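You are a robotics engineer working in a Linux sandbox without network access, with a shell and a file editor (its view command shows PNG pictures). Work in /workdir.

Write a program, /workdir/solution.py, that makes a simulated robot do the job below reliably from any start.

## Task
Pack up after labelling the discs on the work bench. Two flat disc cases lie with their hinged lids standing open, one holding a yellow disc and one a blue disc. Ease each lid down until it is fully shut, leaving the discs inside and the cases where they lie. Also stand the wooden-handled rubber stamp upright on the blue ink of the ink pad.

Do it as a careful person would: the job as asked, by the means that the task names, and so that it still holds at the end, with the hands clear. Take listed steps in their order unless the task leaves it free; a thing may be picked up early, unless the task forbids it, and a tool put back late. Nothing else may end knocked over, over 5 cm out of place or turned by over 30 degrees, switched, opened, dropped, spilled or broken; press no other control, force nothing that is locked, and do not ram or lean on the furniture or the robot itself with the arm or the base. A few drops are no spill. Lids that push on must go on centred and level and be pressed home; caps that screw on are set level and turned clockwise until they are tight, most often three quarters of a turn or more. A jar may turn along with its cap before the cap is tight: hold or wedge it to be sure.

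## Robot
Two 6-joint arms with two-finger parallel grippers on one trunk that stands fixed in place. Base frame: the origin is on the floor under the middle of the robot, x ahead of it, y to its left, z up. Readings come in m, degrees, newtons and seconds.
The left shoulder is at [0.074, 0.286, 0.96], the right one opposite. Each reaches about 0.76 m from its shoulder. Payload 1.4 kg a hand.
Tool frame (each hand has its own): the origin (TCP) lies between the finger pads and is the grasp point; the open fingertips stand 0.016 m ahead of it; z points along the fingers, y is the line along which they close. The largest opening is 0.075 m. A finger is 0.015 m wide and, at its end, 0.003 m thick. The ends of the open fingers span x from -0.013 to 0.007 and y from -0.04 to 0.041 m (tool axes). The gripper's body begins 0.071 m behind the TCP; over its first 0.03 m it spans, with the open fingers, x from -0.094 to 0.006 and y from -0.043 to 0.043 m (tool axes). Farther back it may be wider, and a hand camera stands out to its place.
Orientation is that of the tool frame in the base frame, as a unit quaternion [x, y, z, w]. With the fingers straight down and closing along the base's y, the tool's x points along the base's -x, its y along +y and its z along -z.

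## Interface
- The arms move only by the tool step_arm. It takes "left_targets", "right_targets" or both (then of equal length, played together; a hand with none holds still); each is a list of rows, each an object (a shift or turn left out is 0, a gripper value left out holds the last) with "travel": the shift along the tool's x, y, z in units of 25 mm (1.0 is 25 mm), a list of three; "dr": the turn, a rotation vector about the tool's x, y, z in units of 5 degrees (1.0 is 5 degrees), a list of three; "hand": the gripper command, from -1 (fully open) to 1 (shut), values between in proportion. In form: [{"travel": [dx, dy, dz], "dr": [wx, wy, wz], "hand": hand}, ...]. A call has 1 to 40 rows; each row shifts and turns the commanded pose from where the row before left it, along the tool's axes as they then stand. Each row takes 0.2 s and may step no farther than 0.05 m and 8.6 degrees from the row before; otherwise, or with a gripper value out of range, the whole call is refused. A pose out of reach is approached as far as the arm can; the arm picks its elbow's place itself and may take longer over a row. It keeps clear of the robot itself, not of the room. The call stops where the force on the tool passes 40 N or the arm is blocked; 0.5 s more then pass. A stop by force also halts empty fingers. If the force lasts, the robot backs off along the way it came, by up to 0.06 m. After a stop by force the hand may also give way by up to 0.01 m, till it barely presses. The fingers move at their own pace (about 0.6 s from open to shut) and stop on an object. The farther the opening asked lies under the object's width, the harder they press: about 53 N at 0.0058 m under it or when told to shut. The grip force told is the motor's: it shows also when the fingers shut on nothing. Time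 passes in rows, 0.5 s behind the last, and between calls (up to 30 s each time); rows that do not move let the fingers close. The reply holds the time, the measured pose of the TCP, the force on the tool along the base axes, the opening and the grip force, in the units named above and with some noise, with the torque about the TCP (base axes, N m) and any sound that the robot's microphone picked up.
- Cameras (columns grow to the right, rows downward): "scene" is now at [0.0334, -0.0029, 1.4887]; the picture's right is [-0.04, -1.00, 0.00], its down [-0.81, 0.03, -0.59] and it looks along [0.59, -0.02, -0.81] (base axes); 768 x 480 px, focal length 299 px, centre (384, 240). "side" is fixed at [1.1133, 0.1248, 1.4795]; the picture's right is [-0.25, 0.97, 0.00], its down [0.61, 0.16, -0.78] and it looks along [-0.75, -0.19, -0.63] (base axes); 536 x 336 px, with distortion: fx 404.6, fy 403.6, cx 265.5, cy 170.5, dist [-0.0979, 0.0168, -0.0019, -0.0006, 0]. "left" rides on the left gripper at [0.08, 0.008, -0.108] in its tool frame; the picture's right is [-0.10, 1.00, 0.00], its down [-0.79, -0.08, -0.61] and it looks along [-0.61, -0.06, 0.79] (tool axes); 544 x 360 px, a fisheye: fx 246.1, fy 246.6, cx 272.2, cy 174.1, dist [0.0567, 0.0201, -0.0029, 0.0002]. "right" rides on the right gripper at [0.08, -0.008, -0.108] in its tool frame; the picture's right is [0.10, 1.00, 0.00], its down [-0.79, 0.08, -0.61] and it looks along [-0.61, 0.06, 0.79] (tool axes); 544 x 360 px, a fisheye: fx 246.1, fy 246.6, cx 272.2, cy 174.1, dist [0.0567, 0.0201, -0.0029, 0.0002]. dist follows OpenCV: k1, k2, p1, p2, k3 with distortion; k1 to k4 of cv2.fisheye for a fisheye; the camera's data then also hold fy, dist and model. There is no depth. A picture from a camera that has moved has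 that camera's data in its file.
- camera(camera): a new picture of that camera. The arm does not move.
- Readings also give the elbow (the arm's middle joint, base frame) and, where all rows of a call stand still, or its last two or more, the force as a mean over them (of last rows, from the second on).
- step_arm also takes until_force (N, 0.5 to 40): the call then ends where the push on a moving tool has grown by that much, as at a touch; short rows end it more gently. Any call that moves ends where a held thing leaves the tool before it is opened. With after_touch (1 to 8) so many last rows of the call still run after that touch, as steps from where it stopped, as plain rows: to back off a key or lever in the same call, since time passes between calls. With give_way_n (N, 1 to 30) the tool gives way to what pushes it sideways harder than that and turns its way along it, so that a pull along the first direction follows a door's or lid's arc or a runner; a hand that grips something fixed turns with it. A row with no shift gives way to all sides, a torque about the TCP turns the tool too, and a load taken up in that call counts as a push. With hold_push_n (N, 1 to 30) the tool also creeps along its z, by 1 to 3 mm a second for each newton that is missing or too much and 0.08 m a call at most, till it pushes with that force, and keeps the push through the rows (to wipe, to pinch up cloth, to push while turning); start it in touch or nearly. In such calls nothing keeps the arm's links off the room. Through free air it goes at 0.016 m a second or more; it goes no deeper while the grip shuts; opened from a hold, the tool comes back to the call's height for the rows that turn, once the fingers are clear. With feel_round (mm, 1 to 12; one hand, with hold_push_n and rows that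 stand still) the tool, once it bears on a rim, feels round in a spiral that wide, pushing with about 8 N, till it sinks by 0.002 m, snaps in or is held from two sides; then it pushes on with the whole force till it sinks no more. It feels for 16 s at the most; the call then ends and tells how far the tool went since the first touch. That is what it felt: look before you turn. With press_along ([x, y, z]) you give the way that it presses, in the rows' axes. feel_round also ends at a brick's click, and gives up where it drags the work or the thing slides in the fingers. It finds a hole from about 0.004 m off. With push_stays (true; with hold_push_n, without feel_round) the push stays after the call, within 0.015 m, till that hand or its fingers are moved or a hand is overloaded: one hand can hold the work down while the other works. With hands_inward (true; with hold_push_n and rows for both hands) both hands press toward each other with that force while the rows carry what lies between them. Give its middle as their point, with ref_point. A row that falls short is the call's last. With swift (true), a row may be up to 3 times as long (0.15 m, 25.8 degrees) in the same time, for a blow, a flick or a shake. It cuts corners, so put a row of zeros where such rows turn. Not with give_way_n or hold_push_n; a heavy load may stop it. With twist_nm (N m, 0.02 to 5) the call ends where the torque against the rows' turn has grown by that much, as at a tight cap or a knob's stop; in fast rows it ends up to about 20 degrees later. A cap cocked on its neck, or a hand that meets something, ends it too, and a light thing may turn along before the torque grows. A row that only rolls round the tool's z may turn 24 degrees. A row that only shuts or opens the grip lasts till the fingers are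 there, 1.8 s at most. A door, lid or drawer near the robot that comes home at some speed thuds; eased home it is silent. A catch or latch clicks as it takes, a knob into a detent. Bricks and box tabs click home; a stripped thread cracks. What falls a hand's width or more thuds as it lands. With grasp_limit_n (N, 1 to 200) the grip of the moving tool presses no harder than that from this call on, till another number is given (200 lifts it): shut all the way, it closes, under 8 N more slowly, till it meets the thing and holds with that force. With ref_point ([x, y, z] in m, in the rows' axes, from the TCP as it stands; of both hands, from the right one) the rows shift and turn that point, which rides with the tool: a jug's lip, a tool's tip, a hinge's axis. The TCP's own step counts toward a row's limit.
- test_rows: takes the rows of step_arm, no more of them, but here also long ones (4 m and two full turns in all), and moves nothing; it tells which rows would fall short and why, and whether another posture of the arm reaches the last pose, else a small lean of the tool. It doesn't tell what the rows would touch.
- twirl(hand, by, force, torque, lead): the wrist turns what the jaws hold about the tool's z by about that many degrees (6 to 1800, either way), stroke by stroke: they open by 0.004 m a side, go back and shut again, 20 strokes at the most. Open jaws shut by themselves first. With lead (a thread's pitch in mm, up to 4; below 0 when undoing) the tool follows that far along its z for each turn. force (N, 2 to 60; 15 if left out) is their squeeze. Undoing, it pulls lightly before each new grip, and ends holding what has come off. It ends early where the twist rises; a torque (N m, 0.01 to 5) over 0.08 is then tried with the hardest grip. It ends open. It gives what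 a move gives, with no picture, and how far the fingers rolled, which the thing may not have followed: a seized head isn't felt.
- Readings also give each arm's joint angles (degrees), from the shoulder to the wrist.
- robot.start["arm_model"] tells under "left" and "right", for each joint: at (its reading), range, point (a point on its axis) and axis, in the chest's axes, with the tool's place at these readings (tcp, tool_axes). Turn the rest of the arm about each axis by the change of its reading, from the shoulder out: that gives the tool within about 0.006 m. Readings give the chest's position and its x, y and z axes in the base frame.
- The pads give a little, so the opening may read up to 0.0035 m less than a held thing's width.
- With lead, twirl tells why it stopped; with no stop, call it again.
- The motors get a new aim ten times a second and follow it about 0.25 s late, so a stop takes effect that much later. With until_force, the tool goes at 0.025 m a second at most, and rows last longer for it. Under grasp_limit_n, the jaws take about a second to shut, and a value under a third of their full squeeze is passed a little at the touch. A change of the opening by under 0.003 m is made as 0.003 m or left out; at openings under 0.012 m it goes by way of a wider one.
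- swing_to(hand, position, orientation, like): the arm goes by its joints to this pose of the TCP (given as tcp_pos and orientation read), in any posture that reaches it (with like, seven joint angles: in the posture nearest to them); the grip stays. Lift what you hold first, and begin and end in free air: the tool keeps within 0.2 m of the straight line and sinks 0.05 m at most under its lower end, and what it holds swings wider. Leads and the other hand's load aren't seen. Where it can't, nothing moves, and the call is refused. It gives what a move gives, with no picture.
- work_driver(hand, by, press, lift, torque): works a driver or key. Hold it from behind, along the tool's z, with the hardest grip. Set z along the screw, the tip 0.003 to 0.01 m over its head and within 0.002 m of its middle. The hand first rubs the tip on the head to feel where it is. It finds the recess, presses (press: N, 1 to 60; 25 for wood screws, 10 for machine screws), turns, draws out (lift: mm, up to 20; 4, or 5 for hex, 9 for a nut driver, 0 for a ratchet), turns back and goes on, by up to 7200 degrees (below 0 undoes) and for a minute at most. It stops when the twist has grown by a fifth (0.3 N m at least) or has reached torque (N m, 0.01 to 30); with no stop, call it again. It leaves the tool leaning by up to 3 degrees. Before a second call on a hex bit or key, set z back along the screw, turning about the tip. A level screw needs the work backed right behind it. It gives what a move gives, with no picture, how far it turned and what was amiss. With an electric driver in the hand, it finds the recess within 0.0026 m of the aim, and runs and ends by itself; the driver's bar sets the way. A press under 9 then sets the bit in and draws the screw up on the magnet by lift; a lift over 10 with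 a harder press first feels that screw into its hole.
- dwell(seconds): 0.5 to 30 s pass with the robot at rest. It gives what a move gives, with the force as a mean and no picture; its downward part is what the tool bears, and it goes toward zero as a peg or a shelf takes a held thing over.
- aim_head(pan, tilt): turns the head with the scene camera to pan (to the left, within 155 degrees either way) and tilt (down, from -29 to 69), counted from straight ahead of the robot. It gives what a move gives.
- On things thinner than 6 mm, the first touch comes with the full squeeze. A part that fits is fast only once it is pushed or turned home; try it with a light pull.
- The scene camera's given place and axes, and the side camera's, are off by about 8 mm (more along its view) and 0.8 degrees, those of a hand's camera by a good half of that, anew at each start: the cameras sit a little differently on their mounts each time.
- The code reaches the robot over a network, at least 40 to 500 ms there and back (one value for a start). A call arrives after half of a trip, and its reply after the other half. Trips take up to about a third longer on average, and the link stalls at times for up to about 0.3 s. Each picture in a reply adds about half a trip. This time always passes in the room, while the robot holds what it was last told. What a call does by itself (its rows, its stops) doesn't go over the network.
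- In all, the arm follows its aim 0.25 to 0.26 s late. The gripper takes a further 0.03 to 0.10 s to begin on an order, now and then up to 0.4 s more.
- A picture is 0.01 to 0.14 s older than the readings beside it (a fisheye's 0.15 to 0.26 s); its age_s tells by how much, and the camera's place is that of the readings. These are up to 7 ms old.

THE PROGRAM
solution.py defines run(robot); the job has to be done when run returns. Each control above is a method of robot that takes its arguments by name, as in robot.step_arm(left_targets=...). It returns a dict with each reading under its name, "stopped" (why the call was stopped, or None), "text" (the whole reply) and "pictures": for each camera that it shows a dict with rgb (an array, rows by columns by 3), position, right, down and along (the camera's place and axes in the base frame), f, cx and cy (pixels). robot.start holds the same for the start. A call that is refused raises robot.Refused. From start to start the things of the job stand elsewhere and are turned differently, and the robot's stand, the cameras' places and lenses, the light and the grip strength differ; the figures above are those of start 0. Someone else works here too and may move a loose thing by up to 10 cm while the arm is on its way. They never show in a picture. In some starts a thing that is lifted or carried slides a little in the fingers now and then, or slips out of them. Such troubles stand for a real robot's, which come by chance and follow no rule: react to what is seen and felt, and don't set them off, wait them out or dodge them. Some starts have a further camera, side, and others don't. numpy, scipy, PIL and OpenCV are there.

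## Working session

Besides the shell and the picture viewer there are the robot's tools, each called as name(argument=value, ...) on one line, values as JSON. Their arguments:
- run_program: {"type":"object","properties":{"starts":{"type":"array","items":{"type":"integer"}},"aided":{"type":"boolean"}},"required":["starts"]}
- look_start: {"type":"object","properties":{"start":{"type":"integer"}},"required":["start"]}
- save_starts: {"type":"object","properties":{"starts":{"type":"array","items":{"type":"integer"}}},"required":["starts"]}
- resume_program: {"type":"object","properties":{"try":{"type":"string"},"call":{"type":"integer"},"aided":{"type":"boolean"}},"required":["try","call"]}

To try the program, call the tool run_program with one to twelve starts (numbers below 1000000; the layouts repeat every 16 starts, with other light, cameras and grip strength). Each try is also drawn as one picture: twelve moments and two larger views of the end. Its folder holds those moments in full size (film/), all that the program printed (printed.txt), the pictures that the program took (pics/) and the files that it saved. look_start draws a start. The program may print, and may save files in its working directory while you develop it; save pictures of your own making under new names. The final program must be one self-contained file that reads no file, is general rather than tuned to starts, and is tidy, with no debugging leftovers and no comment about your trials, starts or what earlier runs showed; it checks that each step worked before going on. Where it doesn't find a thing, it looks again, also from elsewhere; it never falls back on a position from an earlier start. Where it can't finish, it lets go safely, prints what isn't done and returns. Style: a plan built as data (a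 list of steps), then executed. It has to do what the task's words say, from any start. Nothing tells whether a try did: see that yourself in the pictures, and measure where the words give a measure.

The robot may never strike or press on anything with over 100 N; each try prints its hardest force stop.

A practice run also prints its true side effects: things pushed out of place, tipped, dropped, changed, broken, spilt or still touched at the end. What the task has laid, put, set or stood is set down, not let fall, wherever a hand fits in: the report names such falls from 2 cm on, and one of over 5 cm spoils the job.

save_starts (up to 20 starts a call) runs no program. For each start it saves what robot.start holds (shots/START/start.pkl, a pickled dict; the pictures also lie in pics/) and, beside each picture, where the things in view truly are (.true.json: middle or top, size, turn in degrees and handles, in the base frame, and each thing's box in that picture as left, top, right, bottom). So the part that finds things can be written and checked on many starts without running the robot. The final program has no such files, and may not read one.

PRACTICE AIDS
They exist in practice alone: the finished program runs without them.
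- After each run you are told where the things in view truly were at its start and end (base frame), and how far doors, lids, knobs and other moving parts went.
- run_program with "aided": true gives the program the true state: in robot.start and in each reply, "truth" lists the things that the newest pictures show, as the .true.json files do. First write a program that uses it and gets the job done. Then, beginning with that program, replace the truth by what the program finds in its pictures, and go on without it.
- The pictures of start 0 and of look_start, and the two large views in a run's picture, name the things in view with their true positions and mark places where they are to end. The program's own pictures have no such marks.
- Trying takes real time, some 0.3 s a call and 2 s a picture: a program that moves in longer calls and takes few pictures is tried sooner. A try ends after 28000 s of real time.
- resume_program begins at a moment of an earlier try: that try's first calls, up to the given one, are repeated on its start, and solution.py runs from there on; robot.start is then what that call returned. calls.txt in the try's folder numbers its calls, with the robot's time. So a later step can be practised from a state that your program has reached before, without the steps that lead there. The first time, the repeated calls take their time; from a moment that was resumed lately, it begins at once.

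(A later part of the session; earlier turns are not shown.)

View /workdir/pics/crops.png

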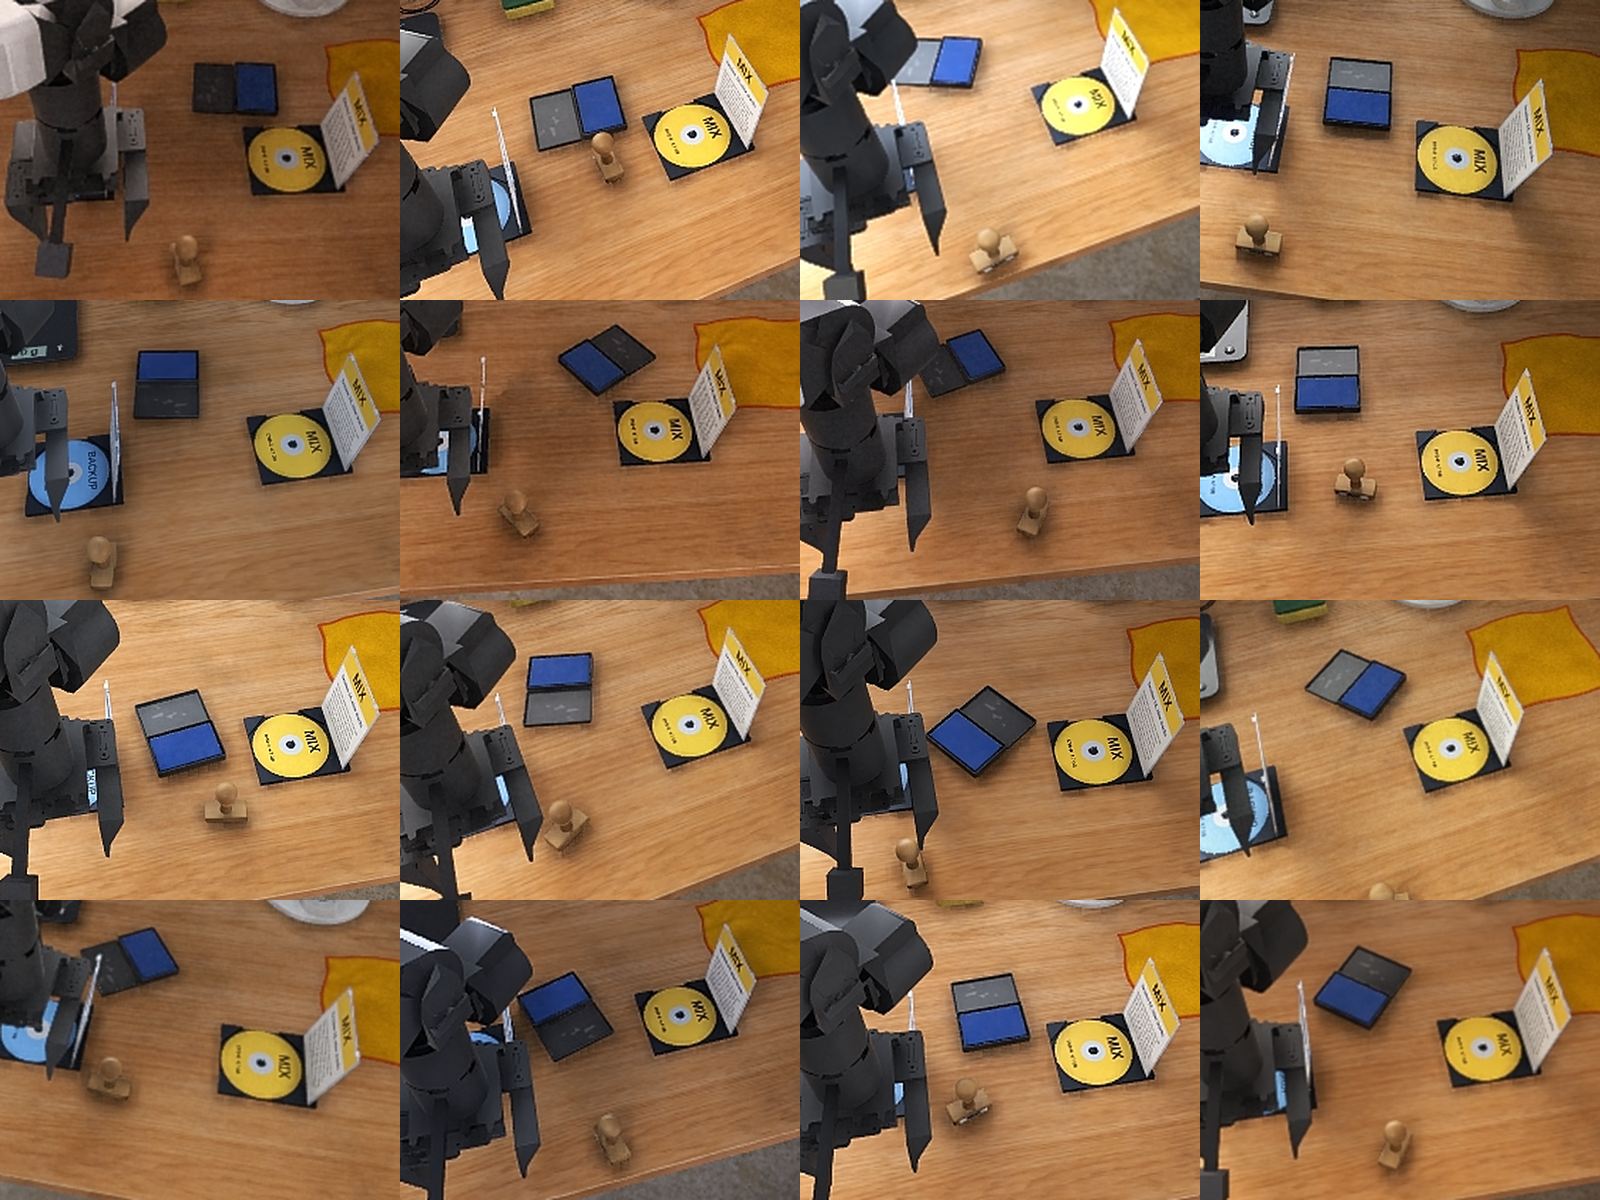

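```bash
cd /workdir; cat > kin.py <<'E'
import numpy as np, pickle
from scipy.spatial.transform import Rotation as Rot
def rotvec(v):
    a=np.linalg.norm(v)
    if a<1e-12: return np.eye(3)
    k=v/a; K=np.array([[0,-k[2],k[1]],[k[2],0,-k[0]],[-k[1],k[0],0]])
    return np.eye(3)+np.sin(a)*K+(1-np.cos(a))*K@K
class Kin:
    def __init__(s,st,side):
        m=st['arm_model'][side]; o=np.array(st['chest position']); 
        idx=[i for i in range(7) if np.linalg.norm(m['axis'][i])>0.5]
        s.idx=idx
        s.at=np.radians(np.array(m['at'])[idx]); s.rng=np.radians(np.array(m['range'])[idx])
        s.pt=np.array(m['point'])[idx]+o; s.ax=np.array(m['axis'])[idx]; s.ax/=np.linalg.norm(s.ax,axis=1)[:,None]
        s.tcp=np.array(m['tcp'])+o; s.R=Rot.from_matrix(np.array(m['tool_axes']).T).as_matrix()
    def fk(s,q):
        R=np.eye(3); t=np.zeros(3); P=[];A=[]
        for i in range(6):
            p=R@s.pt[i]+t; a=R@s.ax[i]; P.append(p);A.append(a)
            Q=rotvec(a*(q[i]-s.at[i])); R=Q@R; t=Q@(t-p)+p
        return R@s.tcp+t,R@s.R,np.array(P),np.array(A)
    def ik(s,p,R,q):
        q=np.array(q,float)
        for it in range(60):
            t,M,P,A=s.fk(q)
            e=np.r_[p-t,0.2*Rot.from_matrix(R@M.T).as_rotvec()]
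            if np.linalg.norm(e)<2e-4: break
            J=np.r_[np.cross(A,t-P).T,0.2*A.T]
            d=J.T@np.linalg.solve(J@J.T+1e-4*np.eye(6),e)
            d*=min(1,0.4/np.abs(d).max())
            q=np.clip(q+d,s.rng[:,0],s.rng[:,1])
        return q,np.linalg.norm(e)
def ori(az,tilt):
    R0=np.diag([-1.,1,-1])
    return rotvec(np.array([0,0,np.radians(az)]))@rotvec(np.array([0,-np.radians(tilt),0]))@R0
if __name__=='__main__':
    st=pickle.load(open('shots/0/start.pkl','rb'))
    np.set_printoptions(precision=3,suppress=True,linewidth=200)
    k=Kin(st,'right')
    print(k.fk(np.radians([0,0,90,0,90,0])))
    print(ori(0,45))
    for P in [(0.729,-0.066),(0.687,0.027),(0.6,-0.05),(0.5,-0.08),(0.4,0),(0.3,0.1),(0.5,-0.3),(0.55,0.15)]:
        rad=np.degrees(np.arctan2(P[1]+0.3,P[0]-0.06))
        print(P,'radial',rad)
        for tilt in (0,15,30,45,60,75):
            ok=[]
            for az in range(-180,180,10):
                good=True
                for z in (0.835,0.88):
                    q,e=k.ik(np.array([*P,z]),ori(rad+az,tilt),np.radians([rad,30,80,70-tilt,90,0]))
                    m=np.degrees(np.minimum(q-k.rng[:,0],k.rng[:,1]-q))
                    good&= e<1e-3 and m.min()>4 and q[2]>np.radians(25)
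                if good: ok.append(az)
            print('   ',tilt,ok[:1],ok[-1:],len(ok))
E
python3 kin.py
```

```text
(array([ 0.565, -0.3  ,  1.24 ]), array([[ 0., -0.,  1.],
       [-0.,  1.,  0.],
       [-1., -0.,  0.]]), array([[ 0.06 , -0.3  ,  0.919],
       [ 0.08 , -0.3  ,  0.96 ],
       [ 0.08 , -0.3  ,  1.224],
       [ 0.325, -0.3  ,  1.284],
       [ 0.399, -0.3  ,  1.324],
       [ 0.434, -0.3  ,  1.284]]), array([[ 0.,  0.,  1.],
       [-0.,  1.,  0.],
       [-0.,  1.,  0.],
       [-0.,  1., -0.],
       [ 0.,  0., -1.],
       [ 1.,  0.,  0.]]))
[[-0.707  0.     0.707]
 [ 0.     1.     0.   ]
 [-0.707  0.    -0.707]]
(0.729, -0.066) radial 19.278600797944033
    0 [] [] 0
    15 [] [] 0
    30 [] [] 0
    45 [] [] 0
    60 [-10] [10] 3
    75 [-30] [30] 7
(0.687, 0.027) radial 27.54344186633312
    0 [] [] 0
    15 [] [] 0
    30 [] [] 0
    45 [] [] 0
    60 [-10] [10] 3
    75 [-40] [40] 9
(0.6, -0.05) radial 24.842389105455187
    0 [] [] 0
    15 [] [] 0
    30 [] [] 0
    45 [-50] [50] 11
    60 [-60] [60] 13
    75 [-60] [60] 13
(0.5, -0.08) radial 26.565051177077986
    0 [-110] [110] 8
    15 [-90] [90] 19
    30 [-80] [80] 17
    45 [-80] [80] 17
    60 [-80] [80] 17
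    75 [-70] [70] 15
(0.4, 0) radial 41.42366562500265
    0 [-110] [110] 23
    15 [-110] [110] 23
    30 [-100] [100] 21
    45 [-90] [90] 19
    60 [-80] [80] 17
    75 [-70] [70] 15
(0.3, 0.1) radial 59.03624346792648
    0 [-110] [110] 16
    15 [-110] [110] 23
    30 [-90] [90] 19
    45 [-80] [80] 17
    60 [-80] [80] 17
    75 [-70] [70] 15
(0.5, -0.3) radial 0.0
    0 [-110] [110] 23
    15 [-110] [110] 23
    30 [-100] [100] 21
    45 [-90] [90] 19
    60 [-80] [80] 17
    75 [-70] [70] 15
(0.55, 0.15) radial 42.56335175318986
    0 [] [] 0
    15 [] [] 0
    30 [] [] 0
    45 [] [] 0
    60 [-40] [40] 9
    75 [-50] [50] 11
```

```bash
cd /workdir; cat > exlib.py <<'E'
import numpy as np, pickle, math
from scipy.spatial.transform import Rotation as Rot
np.set_printoptions(precision=4,suppress=True,linewidth=200)
def rotvec(v): return Rot.from_rotvec(v).as_matrix()
def ori(az,tilt,roll=0):
    return rotvec([0,0,np.radians(az)])@rotvec([0,-np.radians(tilt),0])@np.diag([-1.,1,-1])@rotvec([0,0,np.radians(roll)])
class X:
    def __init__(s,robot):
        s.r=robot; s.last=robot.start; s.cmd={h:s.pose(h) for h in('left','right')}; s.log=[]
    def pose(s,h): return np.array(s.last[h+'_tcp_pos']),Rot.from_quat(s.last[h+'_orientation']).as_matrix()
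    def rows(s,h,poses,hand=None,step=0.03,ang=6):
        p,R=s.cmd[h]; out=[]
        for P,Q in poses:
            P=np.array(P,float); w=Rot.from_matrix(R.T@Q).as_rotvec()
            n=max(1,math.ceil(np.linalg.norm(P-p)/step-1e-9),math.ceil(np.degrees(np.linalg.norm(w))/ang-1e-9))
            d=(P-p)/n
            for i in range(n):
                row={'travel':list(R.T@d/0.025),'dr':list(np.degrees(w/n)/5)}
                if hand is not None: row['hand']=hand
                out.append(row); R=R@rotvec(w/n)
            p,R=P,Q
        s.cmd[h]=(p,R); return out
    def go(s,h,poses,hand=None,step=0.03,ang=6,**kw):
        rows=s.rows(h,poses,hand,step,ang)
        for i in range(0,len(rows),40):
            s.last=s.r.step_arm(**{h+'_targets':rows[i:i+40]},**kw)
        p,R=s.pose(h)
        print(h,'t',s.last['time_s'],'cmd',s.cmd[h][0],'err',(p-s.cmd[h][0])*1000,np.degrees(Rot.from_matrix(R@s.cmd[h][1].T).as_rotvec()),'F',s.last[h+'_force'],'gap',s.last[h+'_finger_gap'],s.last['stopped'],[k for k in s.last if 'sound' in k and print(s.last[k])])
        return s.last
    def cam(s,c):
        r=s.r.camera(camera=c); s.last={**s.last,**r}; s.log.append(r); return r
    def truth(s,r=None):
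        return {t['name']:t for t in (r or s.last).get('truth',[])}
    def save(s): pickle.dump(s.log,open('log.pkl','wb'))
E
cat exlib.py > solution.py; cat >> solution.py <<'E'
def run(robot):
    x=X(robot)
    T=x.truth(); print(list(T))
    r=x.go('left',[([0.25,0.42,1.02],ori(20,0))]); print(r['text']); print(list(r), list(r.get('pictures',{})))
    for i in range(3): x.go('left',[x.cmd['left']])
    r=x.cam('scene'); print(r['text']); print(list(r))
    L=T['mix disc case lid']; pv=np.array(L['pivot'])
    R=ori(25,35)
    def at(a,r=0.11,off=0.008):
        a=np.radians(a); tip=pv+r*np.array([0,np.cos(a),np.sin(a)])+off*np.array([0,-np.sin(a),np.cos(a)])
        return tip-0.016*R[:,2],R
    p,_=at(120)
    x.go('right',[(p+[0,0,0.12],R)],hand=1)
    x.go('right',[(p,R)])
    for i in range(2): x.go('right',[x.cmd['right']])
    x.cam('right'); x.cam('side')
    prev=120
    for a in (100,90,80,70,55,40,25,15,8,3,0,-3):
        r=x.go('right',[at(b) for b in np.linspace(prev,a,6)[1:]]); prev=a
        t=x.truth(x.cam('scene'))
        print('   a',a,'lid',t['mix disc case lid']['now'],t['mix disc case lid']['pivot'], r['text'].split('head pan')[-1])
    x.go('right',[(x.cmd['right'][0]+[0,0,0.1],R)])
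    x.cam('scene'); x.cam('side'); x.cam('right')
    x.save()
E
```

```text
(no output)
```

run_program(starts=[0], aided=true)

```text
start 0: the program ran to its end; ended at 47 s after 39 calls; force stops 0; side effects: none; picture: runs/002_start0/film.png
truly, at the start (base frame, m): mix disc case lid middle [0.5, -0.297, 0.833], turned to 100.0 degrees (shut 0.0, open 170.0); backup disc case lid middle [0.5, 0.053, 0.833], turned to 100.0 degrees (shut 0.0, open 170.0); rubber stamp middle [0.33, -0.05, 0.799], turned 13.0 degrees; ink pad top [0.643, -0.19, 0.774], turned -6.0 degrees; backup disc case middle [0.5, 0.122, 0.764], turned -180.0 degrees; backup disc middle [0.5, 0.13, 0.765], turned -180.0 degrees; mix disc middle [0.5, -0.22, 0.765], turned -180.0 degrees; mix disc case middle [0.5, -0.228, 0.764], turned -180.0 degrees
truly, at the end (base frame, m): mix disc case lid middle [0.5, -0.222, 0.77], turned to -0.0 degrees (shut 0.0, open 170.0); backup disc case lid middle [0.5, 0.053, 0.833], turned to 100.0 degrees (shut 0.0, open 170.0); rubber stamp middle [0.33, -0.05, 0.799], turned 13.0 degrees; ink pad top [0.643, -0.19, 0.774], turned -6.0 degrees; mix disc middle [0.5, -0.22, 0.765], turned -180.0 degrees; mix disc case middle [0.5, -0.228, 0.764], turned -180.0 degrees; ink pad middle [0.647, -0.154, 0.768], turned -6.0 degrees; backup disc case middle [0.5, 0.122, 0.764], turned -180.0 degrees; duster middle [0.644, -0.435, 0.761], its own corners [[0.533, -0.555, 0.761], [0.749, -0.549, 0.763], [0.746, -0.331, 0.764], [0.531, -0.335, 0.762]], 100% lying open; backup disc middle [0.5, 0.13, 0.765], turned -180.0 degrees; desk fan speed dial middle [0.865, -0.32, 0.807], turned to 0.0 degrees (shut 0.0, open 120.0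); track sheet middle [0.58, 0.39, 0.76], turned -86.0 degrees
truly, parts that move: mix disc case lid turns from 0 (shut) to 170 (open) degrees: 100 at the start, -0 to 100 on the way, -0 at the end; backup disc case lid turns from 0 (shut) to 170 (open) degrees: 100 at the start, 100 to 100 on the way, 100 at the end; desk fan vanes turns from 0 (shut) to 180 (open) degrees: -0 at the start, -0 to -0 on the way, -0 at the end; desk fan speed dial turns from 0 (shut) to 120 (open) degrees: 0 at the start, 0 to 0 on the way, 0 at the end; left charger contact spring slides from 0 (shut) to 4 (open) mm: -0 at the start, -0 to -0 on the way, -0 at the end
 -0.176 ] F [0.2, -1.0, 1.6] gap 0.0 None []
right t 16.4 cmd [ 0.4917 -0.3169  0.89  ] err [ 1.1174 -1.7418 -2.4461] [-0.0413  0.0517  0.0657] F [2.8, -0.8, -0.2] gap 0.0 None []
   a 100 lid 99.7 [0.5, -0.286, 0.77] , tilt: [-2.1, 53.8]
right t 18.8 cmd [ 0.4917 -0.2979  0.8931] err [ 0.9174 -2.2215 -5.4064] [-0.0678  0.6759  0.0893] F [4.1, -1.6, -1.8] gap 0.0 None []
   a 90 lid 91.3 [0.5, -0.286, 0.77] , tilt: [-2.1, 53.8]
right t 21.4 cmd [ 0.4917 -0.2787  0.8928] err [ 0.0174 -2.8444 -4.3245] [-0.0578  0.7904 -0.0099] F [5.2, -1.4, 0.1] gap 0.0 None []
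   a 80 lid 83.2 [0.5, -0.286, 0.77] , tilt: [-2.1, 53.8]
right t 23.9 cmd [ 0.4917 -0.2598  0.8892] err [-0.1826 -2.0262 -1.9088] [-0.1409  0.6598 -0.051 ] F [3.4, -1.3, 0.2] gap 0.0 None []
   a 70 lid 73.5 [0.5, -0.286, 0.77] , tilt: [-2.1, 53.8]
right t 26.3 cmd [ 0.4917 -0.2333  0.8778] err [ 0.2174 -1.7617  4.8982] [-0.0459 -0.4324  0.0259] F [-1.5, -1.8, 1.7] gap 0.0 None []
   a 55 lid 60.7 [0.5, -0.286, 0.77] , tilt: [-2.1, 53.8]
right t 28.6 cmd [ 0.4917 -0.2108  0.8599] err [ 2.2174 -0.9441  4.6586] [ 0.0607 -0.4088  0.0595] F [-0.9, -0.2, 1.3] gap 0.0 None []
   a 40 lid 45.6 [0.5, -0.286, 0.77] , tilt: [-2.1, 53.8]
right t 31.0 cmd [ 0.4917 -0.1936  0.8368] err [ 1.8174 -0.2344  4.8551] [ 0.1338 -0.3924  0.1998] F [0.5, -0.4, 2.1] gap 0.0 None []
   a 25 lid 27.9 [0.5, -0.286, 0.77] , tilt: [-2.1, 53.8]
right t 33.3 cmd [ 0.4917 -0.1857  0.8193] err [ 2.8174 -2.2028  4.9961] [ 0.0607 -0.4088  0.0595] F [0.2, 0.1, 3.5] gap 0.0 None []
   a 15 lid -0.0 [0.5, -0.286, 0.77] , tilt: [-2.1, 53.8]
heard: click
right t 35.7 cmd [ 0.4917 -0.1821  0.8063] err [ 1.7174 -1.7376  3.6624] [ 0.0035 -0.3095  0.1737] F [-0.5, 0.5, 2.5] gap 0.0 None []
   a 8 lid -0.0 [0.5, -0.286, 0.77] , tilt: [-2.1, 53.8]
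right t 38.0 cmd [ 0.4917 -0.1804  0.7969] err [ 1.8174 -0.5521  3.8476] [ 0.1438 -0.2785  0.1007] F [-0.9, -0.9, 2.7] gap 0.0 None []
   a 3 lid -0.0 [0.5, -0.286, 0.77] , tilt: [-2.1, 53.8]
right t 40.4 cmd [ 0.4917 -0.1799  0.7911] err [ 1.8174 -0.7215  6.3936] [ 0.1574 -0.499   0.1923] F [-0.8, -0.4, 1.6] gap 0.0 None []
   a 0 lid -0.0 [0.5, -0.286, 0.77] , tilt: [-2.1, 53.8]
right t 42.9 cmd [ 0.4917 -0.1796  0.7853] err [ 1.6174 -1.1895  4.6615] [ 0.1202 -0.1718  0.1081] F [0.6, -0.9, 2.3] gap 0.0 None []
   a -3 lid -0.0 [0.5, -0.286, 0.77] , tilt: [-2.1, 53.8]
right t 45.0 cmd [ 0.4917 -0.1796  0.8853] err [-3.2826 -0.6895 -9.7385] [-0.1488  0.8821  0.211 ] F [0.1, -0.6, -2.3] gap 0.0 None []
```

```bash
cd /workdir; ls runs/002_start0 runs/002_start0/*/; head -c 5000 runs/002_start0/printed.txt; cat runs/002_start0/calls.txt | head -20
```

```text
runs/002_start0:
calls.txt
film
film.png
log.pkl
pics
printed.txt
solution.py

runs/002_start0/film/:
00_0s.png
01_7s.png
02_13s.png
03_19s.png
04_22s.png
05_27s.png
06_29s.png
07_34s.png
08_36s.png
09_41s.png
10_43s.png
11_47s.png

runs/002_start0/pics/:
000_left.json
000_left.png
000_right.json
000_right.png
000_scene.json
000_scene.png
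000_side.json
000_side.png
006_scene.json
006_scene.png
012_right.json
012_right.png
013_side.json
013_side.png
015_scene.json
015_scene.png
017_scene.json
017_scene.png
019_scene.json
019_scene.png
021_scene.json
021_scene.png
023_scene.json
023_scene.png
025_scene.json
025_scene.png
027_scene.json
027_scene.png
029_scene.json
029_scene.png
031_scene.json
031_scene.png
033_scene.json
033_scene.png
035_scene.json
035_scene.png
037_scene.json
037_scene.png
039_scene.json
039_scene.png
040_side.json
040_side.png
041_right.json
041_right.png
['mix disc case lid', 'backup disc case lid', 'rubber stamp', 'ink pad', 'backup disc case', 'backup disc', 'mix disc', 'mix disc case']
left t 3.3 cmd [0.25 0.42 1.02] err [-1.9  0.8 -2. ] [0.1128 0.0199 0.0359] F [-2.8, -3.6, -3.6] gap 0.0751 None []
time_s: 3.3
left_tcp_pos: [0.2481, 0.4208, 1.018]
left_orientation: [-0.174, 0.985, 0.001, 0.0]
left_force: [-2.8, -3.6, -3.6]
left_torque: [0.08, -0.03, 0.05]
left_finger_gap: 0.0751
left_finger_force: 0.1
left_joint angles: [-30.6, -0.7, 0.0, 96.7, 84.0, 90.1, -10.5]
left_elbow: [0.074, 0.3089, 1.2239]
right_tcp_pos: [0.239, -0.4876, 1.0034]
right_orientation: [0.001, 1.0, -0.004, -0.001]
right_force: [-0.6, 0.6, -0.1]
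right_torque: [0.0, -0.04, -0.01]
right_finger_gap: 0.0751
right_finger_force: 0.1
right_joint angles: [-39.8, 4.1, 0.0, 95.0, 80.6, 90.5, -39.7]
right_elbow: [0.0901, -0.325, 1.2231]
left joints allow a turn about the tool's z of: [110.0, -140.0]
chest position: [0.0001, 0.0001, 0.96]
chest axes: [[1.0, 0.0, 0.0], [0.0, 1.0, 0.0], [0.0, 0.0, 1.0]]
head pan, tilt: [-2.1, 53.8]
['stopped', 'text', 'time_s', 'left_tcp_pos', 'left_orientation', 'left_force', 'left_torque', 'left_finger_gap', 'left_finger_force', 'left_joint angles', 'left_elbow', 'right_tcp_pos', 'right_orientation', 'right_force', 'right_torque', 'right_finger_gap', 'right_finger_force', 'right_joint angles', 'right_elbow', "left joints allow a turn about the tool's z of", 'chest position', 'chest axes', 'head pan, tilt', 'truth', 'pictures'] []
left t 4.4 cmd [0.25 0.42 1.02] err [-1.4  1.2 -1.8] [0.1128 0.0199 0.1487] F [-2.7, -2.3, -2.4] gap 0.0751 None []
left t 5.5 cmd [0.25 0.42 1.02] err [-1.4  1.2 -1.7] [0.1128 0.0199 0.1487] F [-2.4, -1.4, -1.9] gap 0.0751 None []
left t 6.5 cmd [0.25 0.42 1.02] err [-1.2  1.2 -1.7] [0.2256 0.0398 0.1487] F [-2.5, -1.7, -2.5] gap 0.0751 None []
taken
['stopped', 'text', 'taken', 'truth', 'pictures']
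right t 9.9 cmd [ 0.4917 -0.3518  0.9944] err [-3.6826 -2.1933 -1.0692] [-0.5775  0.451  -0.0863] F [-4.2, 1.1, -1.6] gap 0.0 None []
right t 11.5 cmd [ 0.4917 -0.3518  0.8744] err [ 2.1174 -3.6933  4.7308] [-0.6864 -0.5746 -0.176 ] F [0.2, -0.8, 3.4] gap 0.0 None []
right t 12.6 cmd [ 0.4917 -0.3518  0.8744] err [ 2.0174 -3.6933  4.7308] [-0.6864 -0.5746 -0.176 ] F [-0.4, 0.7, 2.1] gap 0.0 None []
right t 13.6 cmd [ 0.4917 -0.3518  0.8744] err [ 2.0174 -3.6933  4.6308] [-0.6864 -0.5746 -0.176 ] F [0.2, -1.0, 1.6] gap 0.0 None []
right t 16.4 cmd [ 0.4917 -0.3169  0.89  ] err [ 1.1174 -1.7418 -2.4461] [-0.0413  0.0517  0.0657] F [2.8, -0.8, -0.2] gap 0.0 None []
   a 100 lid 99.7 [0.5, -0.286, 0.77] , tilt: [-2.1, 53.8]
right t 18.8 cmd [ 0.4917 -0.2979  0.8931] err [ 0.9174 -2.2215 -5.4064] [-0.0678  0.6759  0.0893] F [4.1, -1.6, -1.8] gap 0.0 None []
   a 90 lid 91.3 [0.5, -0.286, 0.77] , tilt: [-2.1, 53.8]
right t 21.4 cmd [ 0.4917 -0.2787  0.8928] err [ 0.0174 -2.8444 -4.3245] [-0.0578  0.7904 -0.0099] F [5.2, -1.4, 0.1] gap 0.0 None []
   a 80 lid 83.2 [0.5, -0.286, 0.77] , tilt: [-2.1, 53.8]
right t 23.9 cmd [ 0.4917 -0.2598  0.8892] err [-0.1826 -2.0262 -1.9088] [-0.1409  0.6598 -0.051 ] F [3.4, -1.3, 0.2] gap 0.0 None []
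   a 70 lid 73.5 [0.5, -0.286, 0.77] , tilt: [-2.1, 53.8]
right t 26.3 cmd [ 0.4917 -0.2333  0.8778] err [ 0.2174 -1.7617  4.8982] [-0.0459 -0.4324  0.0259] F [-1.5, -1.8, 1.7] gap 0.0 None []
   a 55 lid 60.7 [0.5, -0.286, 0.77] , tilt: [-2.1, 53.8]
right t 28.6 cmd [ 0.4917 -0.2108  0.8599] err [ 2.2174 -0.9441  4.6586] [ 0.0607 -0.4088  0.0595] F [-0.9, -0.2, 1.3] gap 0.0 None []
   a 40 lid 45.6 [0.5, -0.286, 0.77] , tilt: [-2.1, 53.8]
right t 31.0 cmd [ 0.4917 -0.1936  0.8368] err [ 1.8174 -0.2344  4.8551] [ 0.1338 -0.3924  0.1998] F [0.5, -0.4, 2.1] gap 0.0 None []
   a 25 lid 27.9 [0.5, -0.286, 0.77] , tilt: [-2.1, 53.8]
right t 33.3 cmd [ 0.4917 -0.1857  0.8193] err [ 2.8174 -2.2028  4.9961] [ 0.0607 -0.4088  0.0595] F [0.2, 0.1, 3.5] gap 0.0 None []
   a 15 lid -0.0 [0.5, -0.286, 0.77] , tilt: [-2.1, 53.8]
heard: click
right t 35.7 cmd [ 0.4917 -0.1821  0.8063] err [ 1.7174 -1.7376  3.6624] [ 0.0035 -0.3095  0.1737] F [-0.5, 0.5, 2.5] gap 0.0 None []
   a 8 lid -0.0 [0.5, -0.286, 0.77] , tilt: [-2.1, 53.8]
right t 38.0 cmd [ 0.4917 -0.1804  0.7969] err [ 1.8174 -0.5521  3.8476] [ 0.1438 -0.2785  0.1007] F [-0.9, -0.9, 2.7] gap 0.0 None []
   a 3 lid -0.0 [0.5, -0.286, 0.77] , tilt: [-2.1, 53.8]
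right t 40.4 cmd [ 0.4917 -0.1799  0.7911] err [ 1.8174 -0.7215  6.3936] [ 0.1574 -0.499   0.1923] F [-0.8, -0.4, 1.6] gap 0.0 None []
   a 0 lid -0.0 [0.5, -0.286, 0.77] , tilt: [-2.1, 53.8]
right t 42.9 cmd [ 0.4917 -0.1796  0.7853] err [ 1.6174 -1.1895  4.6615] [ 0.1202 -0.1718  0.1081] F [0.6, -0.9, 2.3] gap 0.0 None []
   a -3 lid -0.0 [0.5, -0.286, 0.77] , tilt: [-2.1, 53.8]
right t 45.0 cmd [ 0.4917 -0.1796  0.8853] err [-3.2826 -0.6895 -9.7385] [-0.1488  0.8821  0.211 ] F [0.1, -0.6, -2.3] gap 0.0 None []
1 3.3 s step_arm
2 4.4 s step_arm
3 5.5 s step_arm
4 6.5 s step_arm
5 6.9 s camera
6 9.9 s step_arm
7 11.5 s step_arm
8 12.6 s step_arm
9 13.6 s step_arm
10 13.9 s camera
11 14.4 s camera
12 16.4 s step_arm
13 16.8 s camera
14 18.8 s step_arm
15 19.3 s camera
16 21.4 s step_arm
17 21.7 s camera
18 23.9 s step_arm
19 24.3 s camera
20 26.3 s step_arm
```

View /workdir/runs/002_start0/film.png

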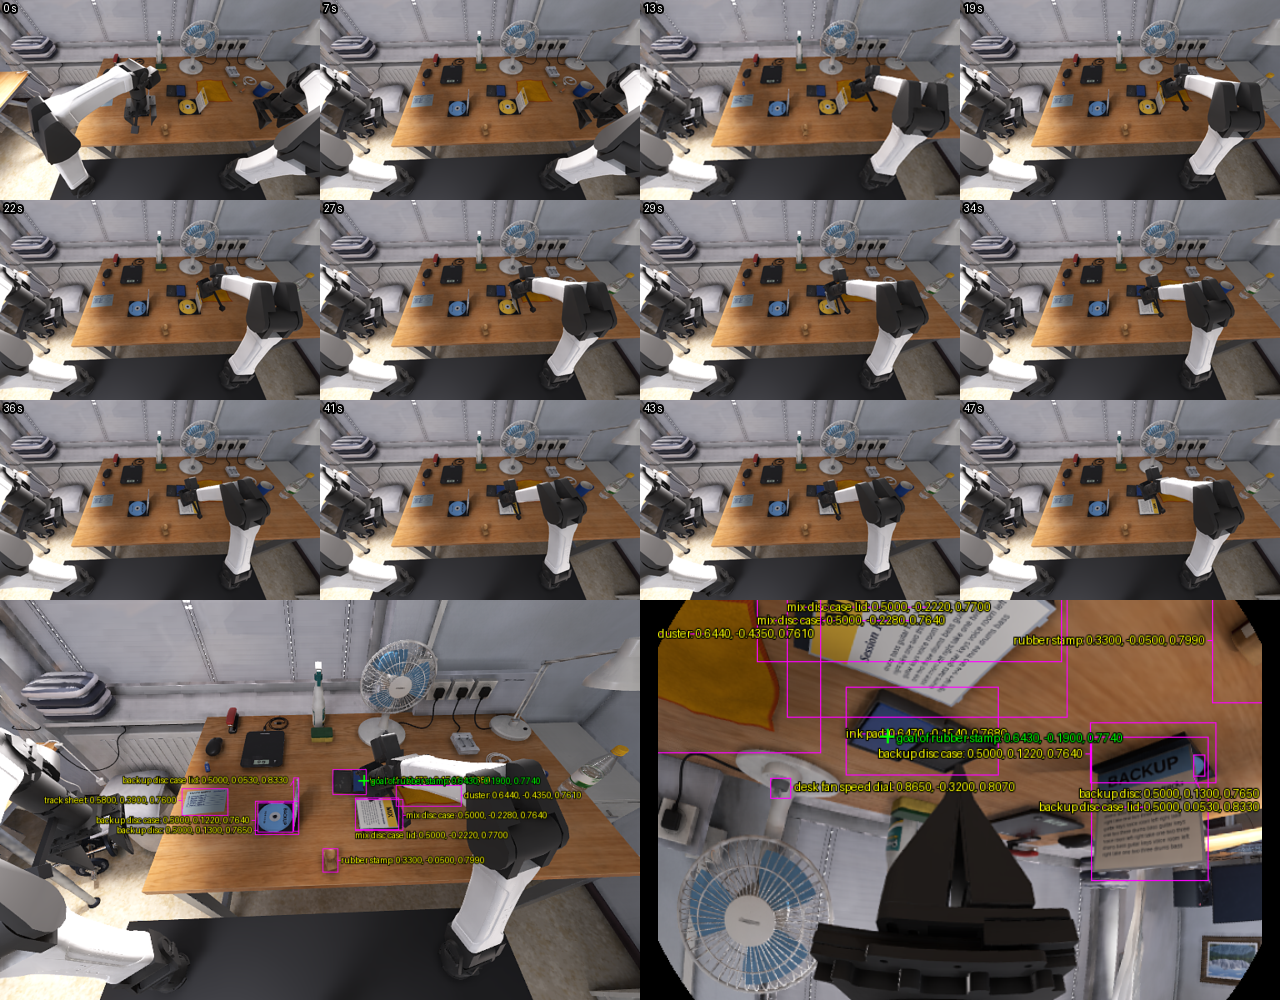

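```bash
cd /workdir; cat exlib.py > solution.py; cat >> solution.py <<'E'
def run(robot):
    x=X(robot)
    T=x.truth()
    L=T['mix disc case lid']; pv=np.array(L['pivot'])
    R=ori(25,35)
    def at(a,r=0.11,off=0.008):
        a=np.radians(a); tip=pv+r*np.array([0,np.cos(a),np.sin(a)])+off*np.array([0,-np.sin(a),np.cos(a)])
        return tip-0.016*R[:,2],R
    p,_=at(120)
    x.go('right',[(p+[0,0,0.12],R)],hand=1)
    x.go('right',[(p,R)])
    x.go('right',[at(b) for b in np.linspace(120,30,35)[1:]])
    for a in np.arange(29,10,-1.0):
        r=robot.step_arm(right_targets=x.rows('right',[at(a)]))
        print('a',a,r['time_s'],x.truth(r)['mix disc case lid']['now'],r['right_tcp_pos'],r.get('heard'))
        for i in range(3):
            r=robot.test_rows(right_targets=[{}])
            print('      ',r.get('time_s'),x.truth(r).get('mix disc case lid',{}).get('now'),r.get('heard'),r['text'][:80] if a==29 else '')
    for c in ('scene','side','right'): x.cam(c)
E
```

```text
(no output)
```

run_program(starts=[0], aided=true)

```text
start 0: the program ran to its end; ended at 54 s after 82 calls; force stops 0; side effects: none; picture: runs/003_start0/film.png
truly, at the start (base frame, m): mix disc case lid middle [0.5, -0.297, 0.833], turned to 100.0 degrees (shut 0.0, open 170.0); backup disc case lid middle [0.5, 0.053, 0.833], turned to 100.0 degrees (shut 0.0, open 170.0); rubber stamp middle [0.33, -0.05, 0.799], turned 13.0 degrees; ink pad top [0.643, -0.19, 0.774], turned -6.0 degrees; backup disc case middle [0.5, 0.122, 0.764], turned -180.0 degrees; backup disc middle [0.5, 0.13, 0.765], turned -180.0 degrees; mix disc middle [0.5, -0.22, 0.765], turned -180.0 degrees; mix disc case middle [0.5, -0.228, 0.764], turned -180.0 degrees
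truly, at the end (base frame, m): mix disc case lid middle [0.5, -0.222, 0.77], turned to -0.0 degrees (shut 0.0, open 170.0); backup disc case lid middle [0.5, 0.053, 0.833], turned to 100.0 degrees (shut 0.0, open 170.0); rubber stamp middle [0.33, -0.05, 0.799], turned 13.0 degrees; ink pad top [0.643, -0.19, 0.774], turned -6.0 degrees; mix disc middle [0.5, -0.22, 0.765], turned -180.0 degrees; mix disc case middle [0.5, -0.228, 0.764], turned -180.0 degrees; ink pad middle [0.647, -0.154, 0.768], turned -6.0 degrees; duster middle [0.644, -0.435, 0.761], its own corners [[0.533, -0.555, 0.761], [0.749, -0.549, 0.763], [0.746, -0.331, 0.764], [0.531, -0.335, 0.762]], 100% lying open; backup disc case middle [0.5, 0.122, 0.764], turned -180.0 degrees; backup disc middle [0.5, 0.13, 0.765], turned -180.0 degrees; desk fan speed dial middle [0.865, -0.32, 0.807], turned to 0.0 degrees (shut 0.0, open 120.0); sponge middle [0.915, -0.05, 0.776]
truly, parts that move: mix disc case lid turns from 0 (shut) to 170 (open) degrees: 100 at the start, -0 to 100 on the way, -0 at the end; backup disc case lid turns from 0 (shut) to 170 (open) degrees: 100 at the start, 100 to 100 on the way, 100 at the end; desk fan vanes turns from 0 (shut) to 180 (open) degrees: -0 at the start, -0 to -0 on the way, -0 at the end; desk fan speed dial turns from 0 (shut) to 120 (open) degrees: 0 at the start, 0 to 0 on the way, 0 at the end
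rr [ 0.4174 -3.1933  5.5308] [-0.5671 -0.2889 -0.3646] F [0.7, -0.2, 2.5] gap 0.0 None []
right t 12.1 cmd [ 0.4917 -0.1986  0.845 ] err [1.9174 0.3157 4.7654] [-0.0696 -0.3258  0.0334] F [0.4, -0.9, 1.9] gap 0.0 None []
a 29.0 13.2 33.9 [0.4942, -0.1974, 0.8479] None
       None 33.9 None every row is in reach
       None 33.9 None every row is in reach
       None 33.9 None every row is in reach
a 28.0 15.3 33.0 [0.4944, -0.1961, 0.8461] None
       None 33.0 None 
       None 33.0 None 
       None 32.9 None 
a 27.0 17.3 32.0 [0.4947, -0.1956, 0.8444] None
       None 32.0 None 
       None 32.0 None 
       None 32.0 None 
a 26.0 19.4 30.7 [0.4943, -0.1948, 0.8427] None
       None 30.7 None 
       None 30.7 None 
       None 30.7 None 
a 25.0 21.4 29.5 [0.4946, -0.1942, 0.8413] None
       None 28.3 None 
       None 25.0 None 
       None 18.1 None 
a 24.0 23.7 -0.0 [0.4936, -0.1934, 0.84] click
       None -0.0 None 
       None -0.0 None 
       None -0.0 None 
a 23.0 25.7 -0.0 [0.4929, -0.1931, 0.8368] None
       None -0.0 None 
       None -0.0 None 
       None -0.0 None 
a 22.0 27.8 -0.0 [0.4938, -0.192, 0.8367] None
       None -0.0 None 
       None -0.0 None 
       None -0.0 None 
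a 21.0 30.0 -0.0 [0.494, -0.1913, 0.8354] None
       None -0.0 None 
       None -0.0 None 
       None -0.0 None 
a 20.0 32.0 -0.0 [0.4932, -0.1907, 0.8342] None
       None -0.0 None 
       None -0.0 None 
       None -0.0 None 
a 19.0 34.2 -0.0 [0.4929, -0.189, 0.8323] None
       None -0.0 None 
       None -0.0 None 
       None -0.0 None 
a 18.0 36.3 -0.0 [0.4938, -0.1885, 0.8305] None
       None -0.0 None 
       None -0.0 None 
       None -0.0 None 
a 17.0 38.4 -0.0 [0.4938, -0.1885, 0.8288] None
       None -0.0 None 
       None -0.0 None 
       None -0.0 None 
a 16.0 40.6 -0.0 [0.4942, -0.1878, 0.8269] None
       None -0.0 None 
       None -0.0 None 
       None -0.0 None 
a 15.0 42.7 -0.0 [0.4944, -0.1873, 0.8252] None
       None -0.0 None 
       None -0.0 None 
       None -0.0 None 
a 14.0 44.9 -0.0 [0.4933, -0.186, 0.823] None
       None -0.0 None 
       None -0.0 None 
       None -0.0 None 
a 13.0 47.1 -0.0 [0.4941, -0.1854, 0.8214] None
       None -0.0 None 
       None -0.0 None 
       None -0.0 None 
a 12.0 49.2 -0.0 [0.4944, -0.1845, 0.8203] None
       None -0.0 None 
       None -0.0 None 
       None -0.0 None 
a 11.0 51.3 -0.0 [0.494, -0.1846, 0.8181] None
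       None -0.0 None 
       None -0.0 None 
       None -0.0 None
```

```bash
cd /workdir; cat exlib.py > solution.py; cat >> solution.py <<'E'
def run(robot):
    x=X(robot)
    T=x.truth()
    sx=T['rubber stamp']['centre'][0]
    step={0.33:6,0.501:12,0.345:18,0.399:25}[round(sx,3)]
    L=T['mix disc case lid']; pv=np.array(L['pivot'])
    R=ori(25,35)
    def at(a,r=0.09,off=0.004):
        a=np.radians(a); tip=pv+r*np.array([0,np.cos(a),np.sin(a)])+off*np.array([0,-np.sin(a),np.cos(a)])
        return tip-0.016*R[:,2],R
    p,_=at(125)
    x.go('right',[(p+[0,0,0.12],R)],hand=1)
    x.go('right',[(p,R)])
    x.go('right',[at(b) for b in np.linspace(125,75,15)[1:]])
    r=robot.step_arm(right_targets=x.rows('right',[at(b) for b in np.linspace(75,-3,1+round(78/step))[1:]],step=0.049))
    print('step',step,r['time_s'],x.truth(r)['mix disc case lid'],r['right_tcp_pos'],r.get('heard'),r['stopped'])
    r=robot.dwell(seconds=1); print(r.get('heard'))
E
```

```text
(no output)
```

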